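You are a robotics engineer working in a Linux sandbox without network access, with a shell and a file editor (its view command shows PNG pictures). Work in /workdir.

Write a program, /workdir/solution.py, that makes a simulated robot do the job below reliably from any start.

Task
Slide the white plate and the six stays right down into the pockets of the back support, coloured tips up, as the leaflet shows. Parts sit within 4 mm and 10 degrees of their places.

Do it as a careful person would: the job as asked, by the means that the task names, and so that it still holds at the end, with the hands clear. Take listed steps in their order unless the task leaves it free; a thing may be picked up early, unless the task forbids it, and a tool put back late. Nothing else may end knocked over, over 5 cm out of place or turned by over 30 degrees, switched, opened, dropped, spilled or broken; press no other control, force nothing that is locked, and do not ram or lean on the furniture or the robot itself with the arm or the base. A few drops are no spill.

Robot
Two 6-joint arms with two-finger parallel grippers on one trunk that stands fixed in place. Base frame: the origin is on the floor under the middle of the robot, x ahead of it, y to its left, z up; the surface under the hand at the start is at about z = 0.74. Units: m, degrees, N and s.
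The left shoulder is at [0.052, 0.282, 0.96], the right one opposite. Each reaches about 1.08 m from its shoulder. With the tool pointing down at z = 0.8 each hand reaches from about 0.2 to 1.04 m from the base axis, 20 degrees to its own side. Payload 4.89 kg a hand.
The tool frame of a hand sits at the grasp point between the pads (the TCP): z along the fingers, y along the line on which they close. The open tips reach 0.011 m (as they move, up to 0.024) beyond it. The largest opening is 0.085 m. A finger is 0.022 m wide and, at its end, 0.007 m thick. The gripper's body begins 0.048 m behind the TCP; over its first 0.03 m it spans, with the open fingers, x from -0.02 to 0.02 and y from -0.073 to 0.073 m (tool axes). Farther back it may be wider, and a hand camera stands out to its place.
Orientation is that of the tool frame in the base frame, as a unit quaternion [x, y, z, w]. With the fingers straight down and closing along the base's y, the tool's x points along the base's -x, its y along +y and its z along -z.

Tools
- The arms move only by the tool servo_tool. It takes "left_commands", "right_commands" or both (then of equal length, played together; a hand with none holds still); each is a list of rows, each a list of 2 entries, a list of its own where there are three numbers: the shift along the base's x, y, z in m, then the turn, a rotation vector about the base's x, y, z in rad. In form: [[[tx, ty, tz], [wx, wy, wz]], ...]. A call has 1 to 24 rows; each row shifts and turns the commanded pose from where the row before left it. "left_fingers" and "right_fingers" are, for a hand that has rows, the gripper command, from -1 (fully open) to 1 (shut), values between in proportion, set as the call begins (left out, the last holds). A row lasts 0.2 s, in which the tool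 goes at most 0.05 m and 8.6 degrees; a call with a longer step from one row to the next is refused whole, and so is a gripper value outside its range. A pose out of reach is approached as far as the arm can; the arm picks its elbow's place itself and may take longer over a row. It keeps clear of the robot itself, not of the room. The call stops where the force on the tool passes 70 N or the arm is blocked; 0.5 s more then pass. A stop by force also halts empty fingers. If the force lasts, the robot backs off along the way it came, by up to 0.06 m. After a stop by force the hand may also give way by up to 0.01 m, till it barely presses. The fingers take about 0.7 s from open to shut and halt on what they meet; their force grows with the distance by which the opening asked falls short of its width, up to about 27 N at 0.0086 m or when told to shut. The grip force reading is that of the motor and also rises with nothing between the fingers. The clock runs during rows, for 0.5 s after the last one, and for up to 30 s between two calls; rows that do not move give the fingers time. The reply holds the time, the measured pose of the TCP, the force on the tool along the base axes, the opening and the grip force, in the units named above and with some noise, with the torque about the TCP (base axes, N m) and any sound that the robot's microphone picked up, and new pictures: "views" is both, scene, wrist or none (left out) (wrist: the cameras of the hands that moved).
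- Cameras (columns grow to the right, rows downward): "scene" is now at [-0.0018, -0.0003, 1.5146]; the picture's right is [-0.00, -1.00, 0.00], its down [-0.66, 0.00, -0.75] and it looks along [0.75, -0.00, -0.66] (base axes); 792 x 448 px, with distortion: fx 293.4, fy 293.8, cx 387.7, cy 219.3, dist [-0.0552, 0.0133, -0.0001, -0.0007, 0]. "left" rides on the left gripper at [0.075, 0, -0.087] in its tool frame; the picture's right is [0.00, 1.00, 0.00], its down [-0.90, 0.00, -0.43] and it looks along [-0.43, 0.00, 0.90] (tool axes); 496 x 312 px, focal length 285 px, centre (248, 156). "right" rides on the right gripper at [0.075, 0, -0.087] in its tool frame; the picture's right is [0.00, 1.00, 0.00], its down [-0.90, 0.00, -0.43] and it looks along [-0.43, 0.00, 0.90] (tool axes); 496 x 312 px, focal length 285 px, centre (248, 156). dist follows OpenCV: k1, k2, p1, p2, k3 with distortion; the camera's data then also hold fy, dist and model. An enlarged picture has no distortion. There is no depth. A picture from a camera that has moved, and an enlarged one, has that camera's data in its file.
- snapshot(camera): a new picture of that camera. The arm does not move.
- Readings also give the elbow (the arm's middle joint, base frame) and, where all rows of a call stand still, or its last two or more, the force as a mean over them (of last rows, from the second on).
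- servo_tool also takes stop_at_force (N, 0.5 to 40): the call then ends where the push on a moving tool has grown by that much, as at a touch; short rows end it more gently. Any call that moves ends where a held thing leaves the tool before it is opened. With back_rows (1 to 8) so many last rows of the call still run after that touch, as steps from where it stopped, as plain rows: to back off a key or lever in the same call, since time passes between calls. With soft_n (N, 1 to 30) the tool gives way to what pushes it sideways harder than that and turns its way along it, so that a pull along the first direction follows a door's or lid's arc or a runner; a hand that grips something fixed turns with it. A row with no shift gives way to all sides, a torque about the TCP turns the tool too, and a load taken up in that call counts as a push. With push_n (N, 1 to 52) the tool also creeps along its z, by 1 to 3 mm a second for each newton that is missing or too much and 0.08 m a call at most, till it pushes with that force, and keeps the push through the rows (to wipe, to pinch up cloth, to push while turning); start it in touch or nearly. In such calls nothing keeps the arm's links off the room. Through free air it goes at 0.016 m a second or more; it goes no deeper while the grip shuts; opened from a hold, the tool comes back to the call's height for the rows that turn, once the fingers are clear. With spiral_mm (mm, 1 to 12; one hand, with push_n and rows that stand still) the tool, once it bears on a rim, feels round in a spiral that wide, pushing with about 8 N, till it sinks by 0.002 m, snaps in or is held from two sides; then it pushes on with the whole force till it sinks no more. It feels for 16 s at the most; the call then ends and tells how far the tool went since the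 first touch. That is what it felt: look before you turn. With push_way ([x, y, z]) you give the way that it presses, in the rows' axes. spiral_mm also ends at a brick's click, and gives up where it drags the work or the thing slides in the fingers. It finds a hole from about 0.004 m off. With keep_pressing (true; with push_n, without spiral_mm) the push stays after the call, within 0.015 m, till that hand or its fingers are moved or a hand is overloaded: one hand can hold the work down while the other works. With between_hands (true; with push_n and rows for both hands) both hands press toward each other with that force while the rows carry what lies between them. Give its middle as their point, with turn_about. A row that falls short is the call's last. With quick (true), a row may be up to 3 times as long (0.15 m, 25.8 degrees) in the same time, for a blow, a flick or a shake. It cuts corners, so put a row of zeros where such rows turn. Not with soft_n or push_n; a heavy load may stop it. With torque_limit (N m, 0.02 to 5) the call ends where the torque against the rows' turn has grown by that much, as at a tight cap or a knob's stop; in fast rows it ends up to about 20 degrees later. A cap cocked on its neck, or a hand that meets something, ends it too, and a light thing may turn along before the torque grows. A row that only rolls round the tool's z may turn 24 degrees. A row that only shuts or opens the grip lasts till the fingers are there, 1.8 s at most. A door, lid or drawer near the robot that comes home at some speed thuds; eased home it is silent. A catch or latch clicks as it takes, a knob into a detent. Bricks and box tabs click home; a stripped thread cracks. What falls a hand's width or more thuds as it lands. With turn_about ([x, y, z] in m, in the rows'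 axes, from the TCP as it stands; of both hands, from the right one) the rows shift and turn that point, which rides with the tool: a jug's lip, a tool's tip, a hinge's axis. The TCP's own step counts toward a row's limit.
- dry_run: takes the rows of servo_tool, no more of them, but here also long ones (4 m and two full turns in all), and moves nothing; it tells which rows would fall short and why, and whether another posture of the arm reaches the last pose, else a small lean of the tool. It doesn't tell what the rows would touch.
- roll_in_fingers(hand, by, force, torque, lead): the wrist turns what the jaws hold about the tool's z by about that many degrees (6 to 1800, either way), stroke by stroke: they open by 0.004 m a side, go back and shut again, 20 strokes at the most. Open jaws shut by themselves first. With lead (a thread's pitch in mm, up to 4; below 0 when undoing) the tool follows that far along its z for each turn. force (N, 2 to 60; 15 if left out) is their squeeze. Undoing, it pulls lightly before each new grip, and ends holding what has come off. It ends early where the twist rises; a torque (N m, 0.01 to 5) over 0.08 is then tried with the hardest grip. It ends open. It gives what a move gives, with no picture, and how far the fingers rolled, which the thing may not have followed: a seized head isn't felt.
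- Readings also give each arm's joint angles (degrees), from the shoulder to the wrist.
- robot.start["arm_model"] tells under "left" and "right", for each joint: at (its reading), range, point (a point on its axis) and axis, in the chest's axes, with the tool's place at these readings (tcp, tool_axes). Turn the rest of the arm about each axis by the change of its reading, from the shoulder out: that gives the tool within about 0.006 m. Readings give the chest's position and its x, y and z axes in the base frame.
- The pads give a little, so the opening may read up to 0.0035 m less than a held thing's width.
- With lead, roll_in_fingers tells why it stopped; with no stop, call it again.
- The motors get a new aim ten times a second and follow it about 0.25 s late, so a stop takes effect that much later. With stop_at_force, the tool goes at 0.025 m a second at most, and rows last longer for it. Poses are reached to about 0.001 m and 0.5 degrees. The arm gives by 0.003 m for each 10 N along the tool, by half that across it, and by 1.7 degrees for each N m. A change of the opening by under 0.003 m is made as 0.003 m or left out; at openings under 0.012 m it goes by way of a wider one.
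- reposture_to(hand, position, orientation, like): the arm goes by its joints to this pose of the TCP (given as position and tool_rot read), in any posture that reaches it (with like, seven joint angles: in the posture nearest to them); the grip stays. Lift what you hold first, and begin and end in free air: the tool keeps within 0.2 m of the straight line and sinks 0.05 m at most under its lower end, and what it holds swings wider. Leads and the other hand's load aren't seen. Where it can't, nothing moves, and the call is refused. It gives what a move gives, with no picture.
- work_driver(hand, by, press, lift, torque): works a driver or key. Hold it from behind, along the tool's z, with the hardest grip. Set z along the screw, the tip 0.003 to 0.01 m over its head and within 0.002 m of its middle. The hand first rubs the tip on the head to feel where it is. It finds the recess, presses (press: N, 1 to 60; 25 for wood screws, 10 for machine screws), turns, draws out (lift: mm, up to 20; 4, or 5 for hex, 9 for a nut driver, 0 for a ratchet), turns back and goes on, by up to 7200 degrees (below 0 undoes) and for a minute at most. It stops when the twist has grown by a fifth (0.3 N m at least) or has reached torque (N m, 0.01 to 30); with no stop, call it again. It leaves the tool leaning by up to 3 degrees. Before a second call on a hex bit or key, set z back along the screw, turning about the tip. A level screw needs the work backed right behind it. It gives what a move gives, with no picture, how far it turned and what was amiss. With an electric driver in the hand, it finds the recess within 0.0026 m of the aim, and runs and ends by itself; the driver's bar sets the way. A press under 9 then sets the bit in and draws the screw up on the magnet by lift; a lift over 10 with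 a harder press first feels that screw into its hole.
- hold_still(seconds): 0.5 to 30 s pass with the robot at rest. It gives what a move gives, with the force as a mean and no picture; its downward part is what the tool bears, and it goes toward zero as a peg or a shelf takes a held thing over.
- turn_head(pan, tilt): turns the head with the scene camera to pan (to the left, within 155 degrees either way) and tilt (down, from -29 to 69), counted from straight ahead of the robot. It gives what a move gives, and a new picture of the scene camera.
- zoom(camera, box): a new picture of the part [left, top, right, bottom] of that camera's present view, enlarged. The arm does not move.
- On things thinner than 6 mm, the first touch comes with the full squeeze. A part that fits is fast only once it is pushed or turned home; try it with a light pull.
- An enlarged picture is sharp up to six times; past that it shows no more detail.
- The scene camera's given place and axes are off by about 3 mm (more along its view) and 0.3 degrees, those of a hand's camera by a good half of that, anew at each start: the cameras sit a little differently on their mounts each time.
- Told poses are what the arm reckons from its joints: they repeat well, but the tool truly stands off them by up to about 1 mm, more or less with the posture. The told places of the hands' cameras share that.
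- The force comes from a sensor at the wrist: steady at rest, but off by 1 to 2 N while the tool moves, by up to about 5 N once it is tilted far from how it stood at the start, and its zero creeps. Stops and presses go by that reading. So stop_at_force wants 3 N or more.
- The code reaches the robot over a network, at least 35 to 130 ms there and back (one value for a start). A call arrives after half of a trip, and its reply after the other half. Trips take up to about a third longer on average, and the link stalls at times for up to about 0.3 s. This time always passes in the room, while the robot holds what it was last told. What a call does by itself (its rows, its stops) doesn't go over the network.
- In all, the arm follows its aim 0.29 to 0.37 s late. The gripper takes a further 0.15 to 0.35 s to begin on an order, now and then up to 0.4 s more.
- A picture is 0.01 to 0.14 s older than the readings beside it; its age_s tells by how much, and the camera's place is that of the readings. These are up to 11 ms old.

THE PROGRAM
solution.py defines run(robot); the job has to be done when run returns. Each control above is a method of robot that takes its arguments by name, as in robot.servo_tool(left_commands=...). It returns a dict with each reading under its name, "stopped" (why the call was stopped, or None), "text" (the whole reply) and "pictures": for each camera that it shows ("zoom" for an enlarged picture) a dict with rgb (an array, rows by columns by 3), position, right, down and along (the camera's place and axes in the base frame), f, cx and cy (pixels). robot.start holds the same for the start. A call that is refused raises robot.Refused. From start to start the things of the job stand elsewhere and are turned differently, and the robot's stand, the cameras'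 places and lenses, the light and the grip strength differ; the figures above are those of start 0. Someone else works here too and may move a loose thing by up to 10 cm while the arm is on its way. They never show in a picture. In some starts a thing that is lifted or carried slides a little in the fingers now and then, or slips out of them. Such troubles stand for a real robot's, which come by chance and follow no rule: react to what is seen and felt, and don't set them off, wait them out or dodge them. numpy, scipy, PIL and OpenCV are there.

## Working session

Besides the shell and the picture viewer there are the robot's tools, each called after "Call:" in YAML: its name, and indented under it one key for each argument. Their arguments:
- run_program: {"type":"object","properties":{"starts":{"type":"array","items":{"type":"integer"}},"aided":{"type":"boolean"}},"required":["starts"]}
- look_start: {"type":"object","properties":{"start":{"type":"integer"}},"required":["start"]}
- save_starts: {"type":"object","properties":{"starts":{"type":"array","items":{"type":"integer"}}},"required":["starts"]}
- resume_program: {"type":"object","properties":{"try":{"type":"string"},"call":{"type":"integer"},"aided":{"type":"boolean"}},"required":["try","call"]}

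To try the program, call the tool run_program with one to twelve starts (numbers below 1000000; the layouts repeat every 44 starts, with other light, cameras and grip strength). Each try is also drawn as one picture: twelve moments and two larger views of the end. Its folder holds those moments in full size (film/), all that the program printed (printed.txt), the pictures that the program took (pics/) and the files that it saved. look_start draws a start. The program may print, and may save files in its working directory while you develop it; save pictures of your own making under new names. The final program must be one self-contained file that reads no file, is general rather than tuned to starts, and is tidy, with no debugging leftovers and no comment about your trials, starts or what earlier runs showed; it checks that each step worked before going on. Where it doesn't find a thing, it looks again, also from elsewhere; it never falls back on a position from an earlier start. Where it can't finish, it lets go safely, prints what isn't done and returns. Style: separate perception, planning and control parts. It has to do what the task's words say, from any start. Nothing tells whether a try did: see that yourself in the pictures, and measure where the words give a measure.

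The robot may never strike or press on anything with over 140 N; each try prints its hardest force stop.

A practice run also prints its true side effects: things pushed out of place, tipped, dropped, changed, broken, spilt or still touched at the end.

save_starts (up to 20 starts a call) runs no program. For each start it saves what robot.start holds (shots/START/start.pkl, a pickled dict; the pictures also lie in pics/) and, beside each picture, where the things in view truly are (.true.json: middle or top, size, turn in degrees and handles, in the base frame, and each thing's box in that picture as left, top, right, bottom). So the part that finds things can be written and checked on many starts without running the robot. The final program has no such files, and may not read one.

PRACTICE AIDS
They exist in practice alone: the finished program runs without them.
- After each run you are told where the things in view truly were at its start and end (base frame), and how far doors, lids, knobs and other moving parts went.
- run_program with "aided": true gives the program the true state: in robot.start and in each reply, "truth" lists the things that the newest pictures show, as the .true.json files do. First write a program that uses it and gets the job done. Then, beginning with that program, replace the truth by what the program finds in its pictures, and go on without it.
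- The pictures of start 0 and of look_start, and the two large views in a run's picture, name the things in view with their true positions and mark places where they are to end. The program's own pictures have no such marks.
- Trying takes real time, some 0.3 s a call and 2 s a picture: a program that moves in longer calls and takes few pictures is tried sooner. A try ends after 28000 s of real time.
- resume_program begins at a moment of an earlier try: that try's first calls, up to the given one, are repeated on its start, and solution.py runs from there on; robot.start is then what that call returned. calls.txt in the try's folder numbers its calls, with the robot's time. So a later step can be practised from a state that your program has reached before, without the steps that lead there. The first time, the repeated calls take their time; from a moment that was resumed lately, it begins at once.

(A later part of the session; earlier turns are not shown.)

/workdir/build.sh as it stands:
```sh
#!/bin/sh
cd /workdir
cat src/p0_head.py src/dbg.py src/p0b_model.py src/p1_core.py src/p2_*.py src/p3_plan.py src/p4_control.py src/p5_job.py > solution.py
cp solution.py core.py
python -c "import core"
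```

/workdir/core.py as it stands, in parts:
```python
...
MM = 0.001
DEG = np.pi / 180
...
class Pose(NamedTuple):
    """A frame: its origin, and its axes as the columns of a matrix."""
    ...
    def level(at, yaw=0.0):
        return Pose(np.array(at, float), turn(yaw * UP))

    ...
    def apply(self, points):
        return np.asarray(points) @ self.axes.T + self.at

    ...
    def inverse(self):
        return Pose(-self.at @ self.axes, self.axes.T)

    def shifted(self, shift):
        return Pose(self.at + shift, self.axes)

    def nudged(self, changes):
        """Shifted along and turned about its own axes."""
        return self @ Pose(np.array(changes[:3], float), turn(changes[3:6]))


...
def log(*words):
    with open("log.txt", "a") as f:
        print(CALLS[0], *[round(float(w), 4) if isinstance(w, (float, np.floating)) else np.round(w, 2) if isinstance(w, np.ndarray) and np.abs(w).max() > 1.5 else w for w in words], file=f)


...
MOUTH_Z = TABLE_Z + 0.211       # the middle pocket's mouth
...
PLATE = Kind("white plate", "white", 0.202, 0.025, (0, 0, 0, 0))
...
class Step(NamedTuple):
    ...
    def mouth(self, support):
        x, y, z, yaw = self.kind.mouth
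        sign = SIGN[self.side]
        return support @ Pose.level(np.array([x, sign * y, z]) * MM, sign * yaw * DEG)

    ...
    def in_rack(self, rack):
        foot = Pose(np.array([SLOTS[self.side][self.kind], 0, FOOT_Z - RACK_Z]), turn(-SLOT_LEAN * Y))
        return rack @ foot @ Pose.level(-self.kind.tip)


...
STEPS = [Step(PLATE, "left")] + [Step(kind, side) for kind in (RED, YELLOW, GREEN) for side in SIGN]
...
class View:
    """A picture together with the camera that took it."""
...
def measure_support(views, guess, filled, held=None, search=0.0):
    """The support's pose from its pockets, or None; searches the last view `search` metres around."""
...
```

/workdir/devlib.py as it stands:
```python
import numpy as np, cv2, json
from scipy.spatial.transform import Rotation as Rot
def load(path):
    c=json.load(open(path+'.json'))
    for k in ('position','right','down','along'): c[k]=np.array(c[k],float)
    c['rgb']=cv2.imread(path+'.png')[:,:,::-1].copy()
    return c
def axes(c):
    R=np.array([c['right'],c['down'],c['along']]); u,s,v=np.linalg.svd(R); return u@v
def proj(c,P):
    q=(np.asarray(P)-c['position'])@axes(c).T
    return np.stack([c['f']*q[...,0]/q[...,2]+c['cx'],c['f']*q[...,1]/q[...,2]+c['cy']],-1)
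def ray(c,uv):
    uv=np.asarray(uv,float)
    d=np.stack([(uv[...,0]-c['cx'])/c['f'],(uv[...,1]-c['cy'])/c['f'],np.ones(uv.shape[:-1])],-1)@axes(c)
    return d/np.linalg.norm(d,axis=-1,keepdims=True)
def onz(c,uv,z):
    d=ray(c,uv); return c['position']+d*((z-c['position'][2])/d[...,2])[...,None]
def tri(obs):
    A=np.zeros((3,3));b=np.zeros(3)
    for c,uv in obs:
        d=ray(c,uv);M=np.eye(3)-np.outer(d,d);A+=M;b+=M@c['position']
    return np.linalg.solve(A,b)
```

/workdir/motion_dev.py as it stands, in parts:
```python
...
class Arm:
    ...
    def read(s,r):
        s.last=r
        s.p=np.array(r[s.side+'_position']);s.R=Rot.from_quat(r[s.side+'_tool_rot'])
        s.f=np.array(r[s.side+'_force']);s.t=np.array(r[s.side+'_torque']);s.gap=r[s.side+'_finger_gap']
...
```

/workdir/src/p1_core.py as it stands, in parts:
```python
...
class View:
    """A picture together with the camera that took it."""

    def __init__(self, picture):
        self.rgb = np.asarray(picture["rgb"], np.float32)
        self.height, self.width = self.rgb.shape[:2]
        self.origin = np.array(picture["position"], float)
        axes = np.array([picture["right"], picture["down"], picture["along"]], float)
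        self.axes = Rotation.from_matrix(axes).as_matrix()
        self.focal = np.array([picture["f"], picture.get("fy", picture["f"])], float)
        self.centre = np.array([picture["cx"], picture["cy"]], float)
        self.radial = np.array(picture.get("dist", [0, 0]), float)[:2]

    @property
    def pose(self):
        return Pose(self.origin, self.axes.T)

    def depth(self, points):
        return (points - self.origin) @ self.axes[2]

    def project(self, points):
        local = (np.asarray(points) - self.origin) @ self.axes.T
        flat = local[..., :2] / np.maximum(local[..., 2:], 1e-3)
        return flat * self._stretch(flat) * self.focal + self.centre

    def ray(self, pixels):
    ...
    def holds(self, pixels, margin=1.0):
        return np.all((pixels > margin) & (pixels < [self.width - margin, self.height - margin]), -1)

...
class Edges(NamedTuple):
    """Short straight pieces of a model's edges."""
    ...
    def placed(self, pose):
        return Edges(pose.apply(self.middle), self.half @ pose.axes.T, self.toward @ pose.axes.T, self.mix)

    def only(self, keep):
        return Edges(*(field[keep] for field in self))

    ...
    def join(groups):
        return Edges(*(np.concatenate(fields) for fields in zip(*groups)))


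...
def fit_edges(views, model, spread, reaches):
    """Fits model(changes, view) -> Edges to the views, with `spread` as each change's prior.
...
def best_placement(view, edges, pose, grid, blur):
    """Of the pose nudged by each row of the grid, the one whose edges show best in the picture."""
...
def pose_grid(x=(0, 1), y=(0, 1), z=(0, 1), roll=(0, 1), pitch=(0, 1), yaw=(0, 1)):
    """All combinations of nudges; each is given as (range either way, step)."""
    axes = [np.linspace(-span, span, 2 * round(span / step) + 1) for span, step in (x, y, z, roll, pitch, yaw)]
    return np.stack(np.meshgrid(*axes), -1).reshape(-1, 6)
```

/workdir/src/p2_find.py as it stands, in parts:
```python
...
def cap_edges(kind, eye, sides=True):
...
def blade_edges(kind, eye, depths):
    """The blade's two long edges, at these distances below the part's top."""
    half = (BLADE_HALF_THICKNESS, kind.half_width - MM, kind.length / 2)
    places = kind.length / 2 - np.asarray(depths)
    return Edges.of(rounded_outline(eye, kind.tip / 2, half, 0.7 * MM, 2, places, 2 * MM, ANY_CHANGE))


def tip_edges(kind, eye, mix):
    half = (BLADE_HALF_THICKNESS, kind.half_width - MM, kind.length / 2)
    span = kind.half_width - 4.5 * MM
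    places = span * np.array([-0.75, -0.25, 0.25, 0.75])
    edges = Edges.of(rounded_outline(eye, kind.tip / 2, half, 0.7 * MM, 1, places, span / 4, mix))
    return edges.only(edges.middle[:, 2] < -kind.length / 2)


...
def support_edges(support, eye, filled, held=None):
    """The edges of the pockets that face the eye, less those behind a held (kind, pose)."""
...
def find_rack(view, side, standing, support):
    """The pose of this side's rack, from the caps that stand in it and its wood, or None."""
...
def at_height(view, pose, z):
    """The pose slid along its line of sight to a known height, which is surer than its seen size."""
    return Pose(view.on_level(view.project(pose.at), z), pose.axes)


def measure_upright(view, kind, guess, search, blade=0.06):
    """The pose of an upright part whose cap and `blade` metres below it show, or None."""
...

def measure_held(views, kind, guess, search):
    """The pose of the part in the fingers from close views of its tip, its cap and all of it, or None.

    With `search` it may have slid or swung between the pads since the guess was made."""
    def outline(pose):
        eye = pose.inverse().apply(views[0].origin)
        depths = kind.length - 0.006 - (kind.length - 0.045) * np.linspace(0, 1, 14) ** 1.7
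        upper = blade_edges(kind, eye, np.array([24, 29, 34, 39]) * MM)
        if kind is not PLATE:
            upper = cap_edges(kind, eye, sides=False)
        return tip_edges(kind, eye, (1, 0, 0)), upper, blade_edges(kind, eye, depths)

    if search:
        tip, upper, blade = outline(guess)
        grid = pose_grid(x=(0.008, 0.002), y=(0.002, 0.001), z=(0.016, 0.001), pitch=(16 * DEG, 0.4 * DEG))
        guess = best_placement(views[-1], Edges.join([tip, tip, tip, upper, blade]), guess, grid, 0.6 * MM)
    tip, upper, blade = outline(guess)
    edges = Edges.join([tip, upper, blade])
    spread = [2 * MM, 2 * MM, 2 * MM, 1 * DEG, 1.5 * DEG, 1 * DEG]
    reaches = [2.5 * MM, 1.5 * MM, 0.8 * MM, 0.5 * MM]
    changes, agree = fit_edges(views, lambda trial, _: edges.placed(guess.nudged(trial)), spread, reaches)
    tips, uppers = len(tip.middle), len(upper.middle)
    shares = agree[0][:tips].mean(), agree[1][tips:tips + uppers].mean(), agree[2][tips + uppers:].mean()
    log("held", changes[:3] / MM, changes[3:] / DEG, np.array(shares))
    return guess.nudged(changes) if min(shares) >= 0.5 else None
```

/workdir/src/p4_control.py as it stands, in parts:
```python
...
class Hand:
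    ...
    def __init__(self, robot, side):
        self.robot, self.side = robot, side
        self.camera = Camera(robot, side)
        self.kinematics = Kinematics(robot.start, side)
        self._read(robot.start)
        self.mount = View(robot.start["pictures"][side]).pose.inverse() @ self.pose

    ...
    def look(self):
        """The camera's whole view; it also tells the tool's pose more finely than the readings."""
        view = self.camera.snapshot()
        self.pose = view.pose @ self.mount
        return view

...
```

View /workdir/v/a.png

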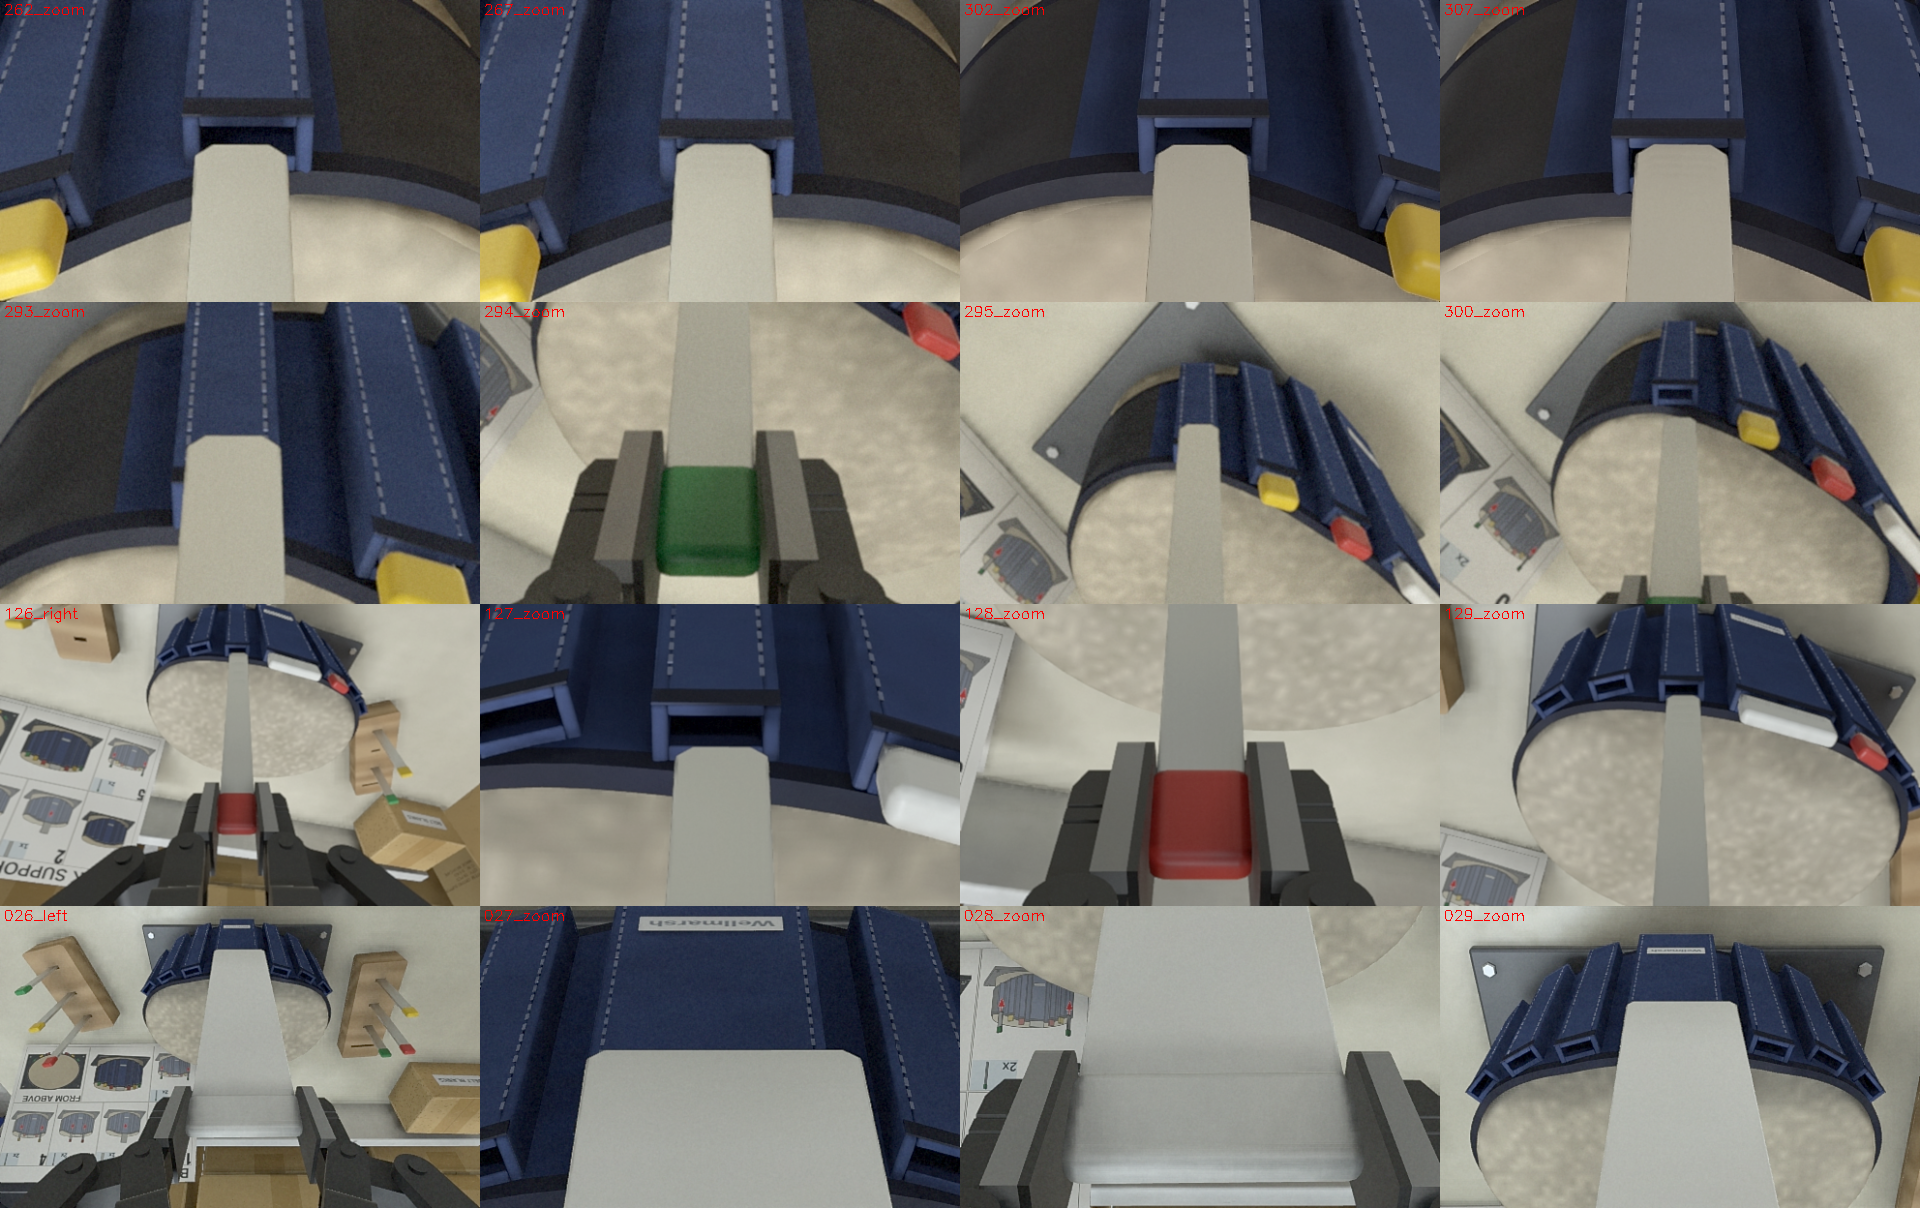

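```bash
cd /workdir && cat > replay.py <<'EOF'
from core import *
import core,glob,json,re
from devlib import load
from partfit import draw
L=[];core.log=lambda *a:L.append(a)
def groups(run):
    G=[]
    for f in sorted(glob.glob(f'{run}/pics/*.png')):
        n=f.split('/')[-1][:-4]
        if n.startswith('000'): continue
        if n.endswith('zoom'): G[-1].append(f[:-4])
        else: G.append([f[:-4]])
    return G
def episodes(run):
    G=groups(run);E=[]
    for g in G[2:]:
        if g[0].endswith('scene'): E.append(dict(over=g,rack=[],hover=[]))
        elif len(g)==2: E[-1]['rack'].append(g)
        else: E[-1]['hover'].append(g)
    return G[:2],[e for e in E if e['hover']]
def V(f): return View(load(f))
def true_support(s):
    ys={0:0,1:.05,2:-.05,3:.15,4:0,5:-.05,6:.1,7:.1,8:.05,9:-.05,10:0,11:-.05,12:.1}
    return Pose.level([0.71 if s in(4,10) else 0.66,ys[s],MOUTH_Z])
EOF
cat > t_sup.py <<'EOF'
from replay import *
import sys
for s,k,j in((5,2,1),(5,2,0),(2,6,0),(2,6,1),(3,5,2)):
    _,E=episodes(f'runs/014_start{s}');g=E[k]['hover'][j];vs=[V(f) for f in g]
    print(s,[ (v.origin*1000).round(1).tolist() for v in vs],[json.load(open(f+'.json'))['age_s'] for f in g])
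    S=true_support(s)
    for v in (vs[3],vs[0]):
        R=measure_support([v],S,STEPS[:k],None,0.008);print('  ',L[-1][3:],None if R is None else ((R.at-S.at)*1000,R.yaw/DEG))
EOF
python t_sup.py
```

```text
5 [[570.9, -130.9, 1206.9], [571.0, -130.9, 1206.9], [571.0, -131.0, 1207.0], [570.9, -130.8, 1206.9]] [0.105, 0.109, 0.103, 0.103]
   ([67], np.int64(72)) (array([ 1.55, -1.37, -1.16]), np.float64(0.2795819569526567))
   ([55], np.int64(72)) (array([ 1.66, -0.5 , -0.77]), np.float64(-0.01119412672850612))
5 [[533.0, -135.2, 1228.9], [533.0, -135.2, 1228.9], [533.0, -135.1, 1228.9], [533.0, -135.0, 1228.7]] [0.123, 0.117, 0.11, 0.125]
   ([76], np.int64(88)) (array([ 1.82, -0.38, -1.61]), np.float64(0.23430222115722393))
   ([52], np.int64(88)) (array([ 1.7 , -0.72, -0.32]), np.float64(0.6610987919634627))
2 [[613.5, -266.4, 1143.6], [613.7, -266.3, 1143.4], [613.6, -266.2, 1143.4], [613.6, -266.2, 1143.4]] [0.035, 0.044, 0.054, 0.053]
   ([16], np.int64(41)) None
   ([14], np.int64(48)) None
2 [[639.3, -235.3, 1122.6], [639.3, -235.4, 1122.7], [639.3, -235.4, 1122.7], [639.3, -235.4, 1122.7]] [0.043, 0.043, 0.052, 0.025]
   ([27], np.int64(40)) (array([-2.06, -3.85,  2.11]), np.float64(1.436363385655116))
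   ([27], np.int64(48)) (array([ 4.77, -0.9 , -1.8 ]), np.float64(-1.3672827590853767))
3 [[634.0, 342.9, 1113.5], [634.0, 342.9, 1113.5], [634.0, 342.9, 1113.5], [633.9, 342.9, 1113.5]] [0.107, 0.087, 0.11, 0.087]
   ([25], np.int64(43)) (array([ 1.26, -1.82, -1.99]), np.float64(0.7247355958814765))
   ([30], np.int64(48)) (array([ 1.11, -1.78, -2.27]), np.float64(0.567189558412974))
```

```bash
cd /workdir && python - <<'EOF'
import re,glob,numpy as np
np.set_printoptions(precision=1,suppress=True,linewidth=200)
def nums(l): return [float(x) for x in re.findall(r'-?\d+\.?\d*(?:e-?\d+)?',l)]
top={'p':949.9,'r':935.9,'y':909.9,'g':882.9}
for s in range(1,13):
    out={'l':[],'r':[]};pr={'l':[],'r':[]}
    for l in open(f'runs/014_start{s}/log.txt'):
        w=l.split()
        if w[1]=='=====': h='r' if w[2]=='right' else 'l';k=w[3][0];out[h].append([])
        if w[1]=='tip': out[h][-1].append(nums(l)[7]*1000-951)
        if w[1]=='press': pr[h].append(nums(l)[1])
    print(s,*[(h,[np.round(o,1).tolist() for o in out[h]],pr[h]) for h in 'lr'],sep='\n    ')
EOF
```

```text
1
    ('l', [[2.3, 2.0, 2.2], [2.4, 2.2, 2.2], [1.6, 2.6, 2.1], [2.7, 2.3, 2.2]], [-0.2, -0.3, -0.2, -0.3])
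    ('r', [[-2.4, -1.9, -2.2], [-2.1, -1.9, -2.4], [-2.3, -1.7, -2.0]], [-0.4, -0.5, -0.7])
2
    ('l', [[0.3, 0.0, 0.1], [0.4, 0.2, 0.4], [0.1, 0.1, 0.0], [0.8, 0.6, 0.7]], [-0.3, -0.6, -0.6, -0.8])
    ('r', [[0.2, -0.2, -0.3], [-0.1, 0.0, 0.2], [2.5]], [-1.0, -1.0])
3
    ('l', [[-1.2, -1.1, -1.4], [-0.7, -1.1, -1.1], [-0.8, -1.1, -1.2], [-0.7, -0.6, -0.8, -0.6]], [-0.5, -0.8, -0.9])
    ('r', [[5.3, 4.8, 4.5], [5.1, 5.7, 5.2]], [-0.6, -0.6])
4
    ('l', [[-2.5, -3.0, -2.9], [-2.8, -3.1, -3.1], [-3.3, -2.6, -3.2], [-2.8, -2.9, -3.1]], [-0.4, -0.5, -0.7, -0.9])
    ('r', [[0.2, -0.2, -0.5], [-0.3, -0.2, 0.0], [0.4, 0.4, 0.2]], [0.1, 0.1, -0.2])
5
    ('l', [[-1.3, -1.4, -1.3], [-1.3, -1.6, -1.5]], [-0.1, -0.2])
    ('r', [[-1.6]], [])
6
    ('l', [[4.7, 4.4, 4.5], [4.8, 4.9, 4.5], [4.5, 4.6, 4.2], [4.8, 4.5, 4.5]], [-0.2, -0.3, -0.2, -0.7])
    ('r', [[0.9, 0.8, 0.8], [1.1, 0.8, 1.0], [1.2, 0.9, 1.3]], [-0.4, -0.5, -0.5])
7
    ('l', [[0.5, 0.3, 0.5], [0.6, 0.9, 0.5], [0.2, 0.7, 0.9], [0.8, 0.9, 0.8]], [-0.5, -0.5, -0.7, -1.0])
    ('r', [[-1.4, -1.3, -1.3], [-1.4, -1.1, -1.3], [-0.7, -0.6, -0.6, -0.5]], [-0.1, -0.4])
8
    ('l', [[-2.0, -1.9, -2.1]], [])
    ('r', [], [])
9
    ('l', [[1.4, 1.1, 1.0], [1.2, 1.2, 1.0], [1.5, 1.4, 1.0], [1.5, 1.3, 1.2]], [0.7, 0.3, 0.4, -0.1])
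    ('r', [[0.0, 0.2, 0.3], [0.2, 0.4, 0.6], [0.4, 0.4, 0.4]], [0.3, 0.4, 0.2])
10
    ('l', [[1.5, 1.1, 1.4], [1.7, 1.5, 1.4], [1.1, 1.3, 1.3], [1.9, 1.9, 1.7]], [0.5, 0.4, 0.1, -0.1])
    ('r', [[-4.6, -4.8, -4.9], [-4.8, -4.8, -4.7], [-4.7, -4.6, -4.5]], [-0.2, -0.2, -0.3])
11
    ('l', [[-3.5, -3.6, -3.5], [-3.4, -3.2, -3.3], [-3.8, -3.0, -2.9], [-2.7, -2.9, -3.1]], [-0.4, -0.2, -0.5, -0.4])
    ('r', [[3.8, 3.7, 3.8], [3.5, 3.9, 3.2], [4.2, 3.6, 4.0]], [-0.1, -0.3, -0.6])
12
    ('l', [[0.4, 0.4, 0.5], [0.6, 0.5, 0.5], [-0.1, 0.4, 0.5], [1.2, 0.6, 0.7]], [-0.4, -0.4, -0.8, -0.7])
    ('r', [[-0.5, -0.5, -0.6], [-0.1, 0.2, 0.2], [0.3, 0.0, -0.1]], [-0.5, -0.6, -0.7])
```

```bash
cd /workdir && python - <<'EOF'
s=open('src/p1_core.py').read()
s=s.replace('''    """A picture together with the camera that took it."""

    def __init__(self, picture):''','''    """A picture together with the camera that took it, which sits `offset` ahead of its told place."""

    def __init__(self, picture, offset=0.0):''')
s=s.replace('''        self.origin = np.array(picture["position"], float)
''','')
s=s.replace('''        self.focal = np.array([picture["f"]''','''        self.told = Pose(np.array(picture["position"], float), self.axes.T)
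        self.origin = self.told.at + offset * self.axes[2]
        self.focal = np.array([picture["f"]''')
s=s.replace('''    @property
    def pose(self):
        return Pose(self.origin, self.axes.T)

''','')
s=s.replace('''    def only(self, keep):''','''    def widened(self, margin):
        return self._replace(middle=self.middle - margin * self.toward)

    def only(self, keep):''')
open('src/p1_core.py','w').write(s)
s=open('src/p2_find.py').read()
old=s[s.index("def measure_held("):]
new='''def measure_held(views, kind, guess, search):
    """The pose of the part in the fingers from close views of its tip, its cap and all of it, or None.

    It may have slid along its length or swung between the pads since the guess was made."""
    centre = Pose.level(kind.cap)

    def outline(pose):
        eye = pose.inverse().apply(views[0].origin)
        depths = kind.length - 0.006 - (kind.length - 0.055) * np.linspace(0, 1, 12) ** 1.7
        cap = cap_edges(kind, eye, sides=False)
        if kind is PLATE:       # white against any background: only the seam with the blade is sure
            cap = cap.only(cap.middle[:, 2] < kind.cap[2])
        groups = tip_edges(kind, eye, (1, 0, 0)), cap, blade_edges(kind, eye, depths)
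        return [edges.placed(centre.inverse()) for edges in groups]

    middle = guess @ centre
    if search:
        tip, cap, blade = outline(guess)
        grid = pose_grid(y=(2 * MM, MM), z=(16 * MM, MM), roll=(DEG, DEG / 3), pitch=(search, DEG / 4))
        middle = best_placement(views[-1], Edges.join([tip, tip, tip, cap, blade]), middle, grid, 0.6 * MM)
    tip, cap, blade = outline(middle @ centre.inverse())
    spread = [0.05 * MM, 2 * MM, 3 * MM, 1 * DEG, 1.5 * DEG, 1 * DEG, 0.3 * MM]
    changes, agree = fit_edges(
        views, lambda trial, _: Edges.join([tip, cap, blade.widened(trial[6])]).placed(middle.nudged(trial)),
        spread, [2.5 * MM, 1.5 * MM, 0.8 * MM, 0.5 * MM])
    tips, caps = len(tip.middle), len(cap.middle)
    shares = agree[0][:tips].mean(), agree[1][tips:tips + caps].mean(), agree[2][tips + caps:].mean()
    log("held", changes[:3] / MM, changes[3:6] / DEG, changes[6] / MM, np.array(shares))
    return middle.nudged(changes) @ centre.inverse() if min(shares) >= 0.5 else None


def measure_mouth(view, support, filled, held, search):
    """The support's pose, shifted on its level to suit a close view of the pocket under a held part, or None."""
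    edges = support_edges(support, view.origin, filled, held)
    edges = edges.only(view.holds(view.project(support.apply(edges.middle)), 25))
    grid = pose_grid(x=(search, 0.4 * MM), y=(search, 0.4 * MM))
    support = best_placement(view, edges, support, grid, 0.35 * MM)
    spread = [2 * MM, 2 * MM, 0.05 * MM, 0.02 * DEG, 0.02 * DEG, 0.2 * DEG]
    changes, (agree,) = fit_edges([view], lambda trial, _: edges.placed(support.nudged(trial)), spread,
                                  [0.8 * MM, 0.5 * MM])
    log("mouth", changes[:3] / MM, changes[3:] / DEG, agree.sum(), len(agree))
    return support.nudged(changes) if agree.sum() >= max(6, 0.5 * len(agree)) else None


'''
s=s.replace(old,new)
open('src/p2_find.py','w').write(s)
s=open('src/p4_control.py').read()
s=s.replace("[side]).pose.inverse()","[side]).told.inverse()").replace("view.pose @ self.mount","view.told @ self.mount")
open('src/p4_control.py','w').write(s)
EOF
./build.sh
cat > t_held.py <<'EOF'
from replay import *
import sys,pickle
from multiprocessing import Pool
def one(s):
    out=[]
    run=f'runs/014_start{s}';_,E=episodes(run);S0=true_support(s)
    st=pickle.load(open(f'shots/{s}/start.pkl','rb'))
    cal={}
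    for k,e in enumerate(E):
        step=STEPS[k];kind=step.kind;side=step.side
        mount=View(st['pictures'][side]).told.inverse()@Pose(np.array(st[side+'_position']),Rotation.from_quat(st[side+'_tool_rot']).as_matrix())
        if side not in cal:
            v=V(e['hover'][0][3]);S=measure_support([v],S0,STEPS[:k],None,0.008)
            d=(MOUTH_Z-S.at[2])/v.axes[2,2];cal[side]=d,S.shifted(d*v.axes[2])
        d,S=cal[side];W=lambda f:View(load(f),d)
        R=find_rack(V(e['over'][1]),side,[q for q in STEPS[k:] if q.side==side],S0);P=step.in_rack(R);z=P.at[2]
        for g,sr in zip(e['rack'],(0.018,0.005,0.005)):
            v=W(g[1]);Q=measure_upright(v,kind,P,sr);P=at_height(v,Q,z)
        ld=(W(g[0]).told@mount).inverse()@P;ld0=ld
        line=f'{s} {str(step)[:9]:9s} dz {(Q.at[2]-z)/MM:4.1f}'
        for j,g in enumerate(e['hover']):
            whole,tip,cap,wide=[W(f) for f in g];T=whole.told@mount
            H=measure_held([tip,cap,whole],kind,T@ld,6*DEG if j==0 else 0);sh=L[-1][-1]
            if H is None: line+=f' | NONE {sh}';continue
            ld=T.inverse()@H;r=ld0.inverse()@ld
            line+=f' | {r.apply(kind.cap)[2]/MM+10:4.1f} {Rotation.from_matrix(r.axes).as_rotvec()[1]/DEG:4.1f} w{L[-1][3]:4.1f} {sh.min():.1f}'
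            if j:
                M=measure_mouth(tip,S,STEPS[:k],(kind,H),0.004 if j==1 else 0.001)
                line+=f' m{L[-1][3]}/{L[-1][4]}'
                if M is None: line+=' NOMOUTH';continue
                if j==1: line+=f' {np.round((M.at-S.at)[:2]/MM,1)}'
                S=M
                if j>=2: line+=f' {np.round((step.mouth(M).inverse()@H).apply(kind.tip)/MM,1)}'
        out.append(line)
    return out
with Pool(6) as p:
    for o in p.map(one,range(1,13)): print('\n'.join(o))
EOF
nproc; time python t_held.py
```

```text
2
1 white pla dz -0.3 |  0.8  0.1 w-0.0 1.0 |  0.7  0.1 w-0.1 0.9 m33/33 [-0.1 -0.1] |  0.7  0.1 w-0.1 0.9 m20/22 [-1.  -0.   4.6]
1 left red  dz -1.4 | -0.0 -0.1 w 0.0 1.0 | -0.1 -0.0 w-0.0 1.0 m27/27 [-0.1  0.6] |  0.0 -0.1 w-0.0 1.0 m25/25 [ 0.1 -0.7  4.8]
1 right red dz -0.0 | -0.0  0.2 w 0.1 1.0 |  0.0  0.2 w 0.1 1.0 m29/29 [ 0.4 -0. ] |  0.1  0.3 w 0.0 1.0 m22/22 [-0.4  0.2  4.9]
1 left yell dz -0.4 | -0.1  0.0 w 0.1 1.0 | -0.0  0.0 w 0.1 1.0 m27/27 [0.1 0.9] |  0.0  0.0 w 0.0 1.0 m24/24 [-0.2 -0.   5.4]
1 right yel dz -0.5 | -0.2  0.3 w 0.1 1.0 | -0.2  0.3 w 0.1 1.0 m29/29 [ 0.5 -0.2] | -0.1  0.3 w 0.0 0.9 m25/25 [-0.6 -1.1  5.4]
1 left gree dz -1.5 | -0.1 -0.2 w 0.0 0.5 | -0.2 -0.2 w 0.0 0.5 m19/19 [0.3 1.5] | -0.1 -0.2 w 0.0 0.5 m15/15 [-0.3  0.1  4.9]
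1 right gre dz  0.1 | -0.2  0.6 w 0.1 1.0 | -0.2  0.6 w 0.1 1.0 m18/18 [ 0.8 -0.7] | -0.0  0.6 w 0.1 1.0 m14/14 [ 0.1 -0.3  4.2]
2 white pla dz -0.3 |  0.6  0.1 w-0.0 1.0 |  0.5  0.0 w-0.0 1.0 m31/32 [0.3 0.1] |  0.6  0.1 w-0.1 1.0 m20/22 [-0.3  0.6  4.5]
2 left red  dz -1.5 | -0.0 -0.1 w 0.0 1.0 | -0.0 -0.1 w-0.0 1.0 m24/26 [-0.1 -0.1] | -0.0 -0.1 w-0.0 1.0 m22/24 [-0.1  0.2  5. ]
2 right red dz -1.1 | -0.0 -0.1 w 0.1 1.0 |  0.1 -0.1 w 0.0 1.0 m27/29 [0.  0.3] |  0.1 -0.1 w 0.0 0.9 m22/22 [-0.2  0.   4.8]
2 left yell dz -0.8 | -0.3 -0.3 w 0.0 1.0 | -0.1 -0.3 w 0.0 1.0 m28/28 [-0.4 -0.3] | -0.2 -0.2 w 0.0 1.0 m22/22 [-0.6 -0.4  5.2]
2 right yel dz -1.0 | -0.3 -0.1 w 0.1 1.0 | -0.2 -0.1 w 0.1 1.0 m28/28 [-0. -0.] | -0.2 -0.1 w 0.0 1.0 m25/25 [-0.7 -1.3  5.5]
2 left gree dz -1.1 |  0.2 -0.1 w 0.0 0.5 |  0.0 -0.1 w 0.0 0.5 m20/20 [-0.6  0.2] |  0.3 -0.1 w 0.0 0.6 m13/13 [-1.7  0.3  5.9]
2 right gre dz -0.7 | -0.6  0.3 w 0.1 0.5 | -0.4  0.4 w-0.0 0.9 m20/20 [ 0.6 -0. ]
3 white pla dz -0.3 |  0.1 -0.1 w 0.0 1.0 |  0.8 -0.0 w-0.1 1.0 m34/34 [-0.4  0.1] |  0.8 -0.0 w-0.1 1.0 m24/24 [-0.2 -0.1  4.4]
3 left red  dz -1.5 | -0.0 -0.1 w 0.1 1.0 | -0.1 -0.1 w-0.0 1.0 m25/26 [-0.2  0.5] |  0.0 -0.1 w-0.0 1.0 m22/24 [-0.2  0.8  5.5]
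3 right red dz -0.3 |  0.1  0.4 w 0.1 1.0 |  0.0  0.4 w 0.0 1.0 m27/27 [-0.1  0.1] | -0.0  0.4 w 0.0 1.0 m25/25 [ 0.5 -0.4  4.2]
3 left yell dz -0.7 |  0.4 -0.2 w 0.1 1.0 |  0.3 -0.1 w 0.0 1.0 m26/27 [-0.6  0.9] |  0.4 -0.1 w 0.0 1.0 m24/24 [-0.4  0.4  5.2]
3 right yel dz -0.3 | -0.2 -0.1 w 0.1 1.0 |  0.1  0.0 w 0.0 1.0 m26/26 [-0.6  0.6] | -0.3 -0.0 w 0.0 1.0 m24/24 [0.8 0.3 4.9]
3 left gree dz -1.5 |  0.1 -0.0 w 0.0 0.6 |  0.1  0.0 w 0.0 1.0 m18/18 [-0.1  1.4] |  0.0  0.0 w 0.0 0.6 m17/17 [-0.7 -1.2  6.1] |  0.1  0.1 w 0.0 0.6 m10/10 [-1.6 -0.6 -1. ]
4 white pla dz -0.8 |  1.0 -0.2 w-0.1 1.0 |  1.0 -0.2 w-0.1 1.0 m29/31 [ 0.1 -0. ] |  1.2 -0.2 w-0.1 1.0 m21/23 [-0.4 -0.3  4.7]
4 left red  dz -2.0 |  0.5 -0.1 w 0.1 1.0 |  0.3 -0.1 w-0.0 1.0 m29/29 [0.2 0.8] |  0.3 -0.1 w-0.0 1.0 m23/23 [-0.1  0.2  4.1]
4 right red dz -0.9 |  0.1 -0.2 w 0.1 1.0 |  0.0 -0.2 w 0.0 1.0 m27/29 [-0.2  0. ] | -0.0 -0.2 w 0.0 1.0 m21/22 [-0.9  0.2  4.6]
4 left yell dz -0.8 | -0.2  0.0 w 0.0 0.8 | -0.1  0.1 w 0.0 0.5 m28/28 [0.2 1.4] | -0.1  0.0 w 0.0 0.9 m22/22 [-1.4 -0.4  5.1]
4 right yel dz -0.6 | -0.3 -0.1 w 0.1 1.0 | -0.3 -0.1 w 0.1 1.0 m27/27 [-0.1 -0.4] | -0.3 -0.0 w 0.1 1.0 m24/24 [-0.1 -0.1  4.5]
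4 left gree dz -1.8 |  0.1 -0.1 w 0.1 0.5 | -0.1 -0.1 w-0.0 0.5 m16/16 [0.9 2.5] | -0.0 -0.0 w 0.0 0.5 m14/14 [-0.5  0.3  5.1]
4 right gre dz -1.0 | -0.3  0.2 w 0.1 0.5 |  0.1  0.2 w 0.0 0.6 m18/18 [ 1.  -0.1] | -0.1  0.2 w 0.0 0.5 m14/14 [ 1.3 -0.1  2.9]
5 white pla dz -0.1 |  0.4  0.1 w 0.0 1.0 |  0.4  0.1 w-0.0 1.0 m25/26 [ 0.1 -0.1] |  1.0  0.2 w-0.0 1.0 m22/24 [-0.1  0.6  4.6]
5 left red  dz -0.7 |  0.3  0.1 w 0.0 1.0 |  0.2  0.1 w-0.0 1.0 m25/26 [-0.1  0.4] |  0.2  0.1 w-0.0 1.0 m22/23 [-0.3  0.3  4.4]
5 right red dz -0.5 |  0.1  0.3 w 0.1 1.0 |  0.1  0.3 w 0.1 1.0 m26/26 [0.1 0.1]
6 white pla dz  0.1 | -0.2 -0.0 w 0.1 1.0 |  0.5  0.1 w-0.0 1.0 m32/32 [-0.2 -0.2] |  0.4  0.1 w-0.0 1.0 m22/24 [ 0.8 -0.1  3.4]
6 left red  dz -0.7 |  0.3 -0.2 w 0.0 1.0 |  0.3 -0.2 w-0.0 1.0 m26/28 [ 0.3 -0.4] |  0.2 -0.2 w-0.0 1.0 m20/22 [-0.9 -0.2  4.3]
6 right red dz -0.5 |  0.1  0.1 w 0.0 1.0 | -0.2  0.2 w 0.0 1.0 m27/27 [0.1 0.1] | -0.1  0.2 w 0.0 1.0 m22/22 [-0.9  0.1  4.9]
6 left yell dz -0.4 | -0.5  0.2 w 0.1 1.0 | -0.6  0.3 w 0.1 1.0 m28/28 [ 0.2 -0.7] | -0.5  0.3 w 0.1 1.0 m24/24 [0.5 0.4 3.6]
6 right yel dz -0.2 | -0.1  0.2 w 0.1 1.0 | -0.1  0.2 w 0.0 1.0 m28/28 [ 0.4 -0. ] | -0.1  0.2 w 0.0 1.0 m24/24 [ 0.1 -0.   4.3]
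6 left gree dz -0.9 |  0.2  0.0 w 0.0 1.0 |  0.2  0.0 w 0.0 1.0 m20/20 [ 0.6 -1.1] |  0.2  0.0 w-0.0 1.0 m13/13 [-0.7  0.5  4.7]
6 right gre dz -0.3 | -0.0  0.5 w 0.1 1.0 | -0.2  0.5 w 0.0 1.0 m18/18 [ 1.3 -0.2] | -0.1  0.5 w 0.0 1.0 m17/17 [0.1 0.7 5.1]
7 white pla dz -0.5 |  1.5  0.0 w-0.1 1.0 |  1.4  0.0 w-0.1 1.0 m25/27 [0.1 0.4] |  1.4  0.1 w-0.1 1.0 m22/24 [-0.3  0.3  5.1]
7 left red  dz -0.8 | -5.4  0.1 w 0.1 1.0 | -5.4  0.1 w-0.0 1.0 m27/29 [0.7 0.5] | -5.5  0.1 w-0.0 1.0 m21/22 [-1.   0.   4.8]
7 right red dz -0.3 | -1.8  0.4 w 0.1 1.0 | -1.9  0.5 w 0.0 1.0 m28/28 [-0.1  0.3] | -1.8  0.4 w 0.0 1.0 m24/24 [-0.6  0.2  4.6]
7 left yell dz -0.5 |  0.1  0.0 w 0.0 1.0 |  0.1 -0.0 w-0.0 1.0 m27/28 [0.9 0.4] |  0.1  0.0 w 0.0 1.0 m24/24 [-0.1  0.5  4.9]
7 right yel dz -0.3 | -4.0  0.4 w 0.1 1.0 | -3.9  0.4 w 0.1 1.0 m29/29 [ 0.9 -0.6] | -3.9  0.4 w 0.0 1.0 m24/24 [-0.3 -0.3  4.3]
7 left gree dz -0.5 | -2.2 -0.5 w 0.1 1.0 | -2.2 -0.5 w 0.1 1.0 m19/19 [1.5 0.4] | -2.2 -0.5 w 0.1 0.9 m15/15 [ 0.3 -0.2  4.1]
7 right gre dz -0.6 | -1.6 -0.2 w 0.1 1.0 | -1.4 -0.2 w 0.1 1.0 m18/18 [ 2.3 -1. ] | -1.5 -0.2 w 0.1 1.0 m14/14 [ 0.2 -0.3  4. ] | -1.5 -0.2 w 0.1 1.0 m9/9 [-0.9  0.6 -2. ]
8 white pla dz -0.1 |  0.4 -0.1 w 0.0 1.0 |  0.5 -0.1 w 0.0 1.0 m27/27 [0.4 0.1] |  0.4 -0.1 w-0.0 1.0 m21/23 [-0.2 -0.2  5.3]
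9 white pla dz -0.4 |  0.2 -0.2 w 0.0 0.8 |  0.9 -0.1 w-0.1 0.5 m28/28 [ 0.  -0.5] |  0.9 -0.1 w-0.1 1.0 m20/22 [-0.6  0.3  4.3]
9 left red  dz -1.3 |  0.3 -0.2 w 0.0 1.0 |  0.4 -0.2 w-0.0 1.0 m24/26 [ 0.2 -0.9] |  0.2 -0.2 w-0.0 1.0 m22/22 [-0.1 -0.1  4.5]
9 right red dz -0.4 |  0.1  0.2 w 0.0 1.0 |  0.1  0.2 w 0.0 1.0 m29/29 [0.5 0.1] |  0.0  0.2 w 0.0 1.0 m24/24 [ 0.3 -0.3  4.1]
9 left yell dz -0.6 |  0.0 -0.0 w 0.0 1.0 | -2.8 -0.2 w-0.0 1.0 m25/26 [-0.4 -1.2] | -2.8 -0.2 w 0.0 1.0 m22/24 [0.2 0.4 4.7]
9 right yel dz -0.5 |  0.0  0.2 w 0.1 1.0 |  0.0  0.2 w 0.0 1.0 m30/30 [ 0.3 -0.6] |  0.1  0.2 w 0.0 1.0 m24/24 [-0.4  0.   4.6]
9 left gree dz -1.2 |  0.0 -0.2 w 0.0 0.5 | -0.1 -0.1 w 0.0 0.6 m20/20 [-0.9 -1.1] | -0.0 -0.1 w-0.0 0.5 m15/15 [-0.2 -0.5  4.3]
9 right gre dz -0.7 |  0.3  0.3 w 0.0 1.0 |  0.0  0.2 w 0.0 1.0 m18/18 [ 0.8 -1. ] |  0.2  0.3 w 0.0 1.0 m14/14 [-0.3 -0.1  4.3]
10 white pla dz -0.2 |  0.6  0.1 w-0.0 1.0 |  0.6  0.1 w-0.0 1.0 m24/26 [-0.3 -0. ] | -0.0 -0.0 w 0.0 1.0 m20/22 [-0.2 -0.6  3.2]
10 left red  dz -0.5 | -1.6 -0.1 w 0.0 1.0 | -1.6 -0.1 w-0.0 1.0 m25/26 [-0.2 -0.1] | -1.6 -0.1 w-0.0 1.0 m21/22 [-0.2 -0.2  4.3]
10 right red dz -0.7 |  0.1 -0.1 w 0.0 1.0 |  0.1 -0.1 w 0.0 1.0 m29/29 [ 0.1 -0.1] |  0.0 -0.1 w-0.0 1.0 m25/25 [ 0.2 -0.6  5.1]
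10 left yell dz -0.2 |  0.1 -0.2 w 0.0 1.0 |  0.1 -0.2 w 0.0 1.0 m26/26 [-0.6  0.1] |  0.1 -0.2 w-0.0 1.0 m22/22 [-0.5  0.2  4.3]
10 right yel dz -1.2 |  0.2 -0.2 w 0.0 1.0 |  0.2 -0.2 w 0.0 1.0 m29/29 [-0.1 -0.4] |  0.2 -0.2 w-0.0 1.0 m22/22 [-0.6 -0.1  5.1]
10 left gree dz -0.8 | -0.0 -0.2 w 0.0 1.0 |  0.0 -0.2 w 0.0 1.0 m20/20 [-1.   0.4] | -0.0 -0.2 w 0.0 1.0 m16/16 [-0.8 -0.5  5.7]
10 right gre dz -0.8 | -2.9 -0.3 w 0.1 1.0 | -2.6 -0.2 w 0.1 1.0 m18/18 [-0.2 -0.7] | -2.7 -0.2 w 0.0 1.0 m14/14 [ 0.1 -0.5  4.2]
11 white pla dz -0.1 | -2.9  0.3 w-0.0 1.0 | -3.8  0.2 w 0.0 1.0 m33/34 [0.3 0.1] | -3.0  0.4 w-0.0 1.0 m21/23 [ 0.  -0.   4.2]
11 left red  dz -1.1 |  0.3 -0.0 w 0.0 1.0 |  0.2 -0.0 w 0.0 1.0 m26/27 [0.1 1.7] |  0.2 -0.0 w-0.0 0.9 m23/24 [-0.1  0.   5.6]
11 right red dz -0.4 | -0.1  0.6 w 0.0 1.0 | -0.2  0.6 w 0.0 1.0 m29/29 [ 0.3 -0. ] | -0.2  0.6 w 0.0 1.0 m22/22 [-0.3 -0.1  4.8]
11 left yell dz -0.1 | -3.1  0.0 w 0.1 1.0 | -3.0  0.0 w 0.1 1.0 m27/27 [0.2 2.6] | -3.1  0.0 w 0.1 1.0 m24/24 [0.2 0.1 4.7]
11 right yel dz -0.2 |  0.0  0.5 w 0.0 1.0 | -0.1  0.5 w 0.0 1.0 m28/28 [-0.5 -0.1] | -0.1  0.5 w 0.0 1.0 m24/24 [0.3 0.6 4.1]
11 left gree dz -1.1 |  0.2  0.0 w 0.0 1.0 |  0.0 -0.0 w 0.0 1.0 m16/16 [1.5 4.4] |  0.1  0.1 w 0.0 1.0 m13/13 [-1.2 -0.1  5.5]
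11 right gre dz -0.0 | -0.3  0.4 w 0.0 1.0 | -0.1  0.3 w 0.1 1.0 m20/20 [-1.  0.] | -0.2  0.4 w 0.0 1.0 m16/16 [-0.2  1.   4.7]
12 white pla dz -0.2 |  0.9  0.1 w-0.0 1.0 | -0.0  0.0 w 0.0 1.0 m33/33 [ 0.2 -0.2] |  0.1  0.0 w-0.0 1.0 m22/24 [ 0.1 -0.4  3.8]
12 left red  dz -0.7 | -0.0  0.2 w 0.0 1.0 | -0.1  0.2 w-0.0 1.0 m27/29 [0.5 0.4] | -0.1  0.2 w 0.0 1.0 m23/25 [0.1 0.6 4.4]
12 right red dz -0.1 | -0.0  0.2 w 0.1 1.0 |  0.1  0.2 w 0.0 1.0 m27/27 [-0.1  0.5] |  0.1  0.2 w 0.0 1.0 m24/24 [0.5 0.2 4.6]
12 left yell dz -0.5 |  0.0 -0.1 w 0.0 1.0 | -0.0 -0.1 w 0.0 1.0 m27/28 [0.8 0.7] | -0.0 -0.1 w 0.0 1.0 m23/24 [ 0.  -0.2  5.2]
12 right yel dz  0.3 | -0.1  0.5 w 0.1 1.0 | -0.1  0.4 w 0.0 1.0 m29/29 [-0.3  0.4] | -0.1  0.5 w 0.0 1.0 m24/24 [-0.   0.3  4.6]
12 left gree dz -0.9 |  0.1  0.1 w 0.0 1.0 |  0.0  0.1 w 0.0 1.0 m16/16 [1.5 1.1] |  0.1  0.1 w 0.0 1.0 m16/16 [-0.6 -0.3  5.8]
12 right gre dz  0.2 | -0.2  0.7 w 0.1 1.0 | -0.1  0.7 w 0.1 1.0 m20/20 [-0.6  0.3] | -0.2  0.7 w 0.1 1.0 m15/15 [0.1 0.2 4.5]
real	0m29.355s
user	0m53.276s
sys	0m2.220s
```

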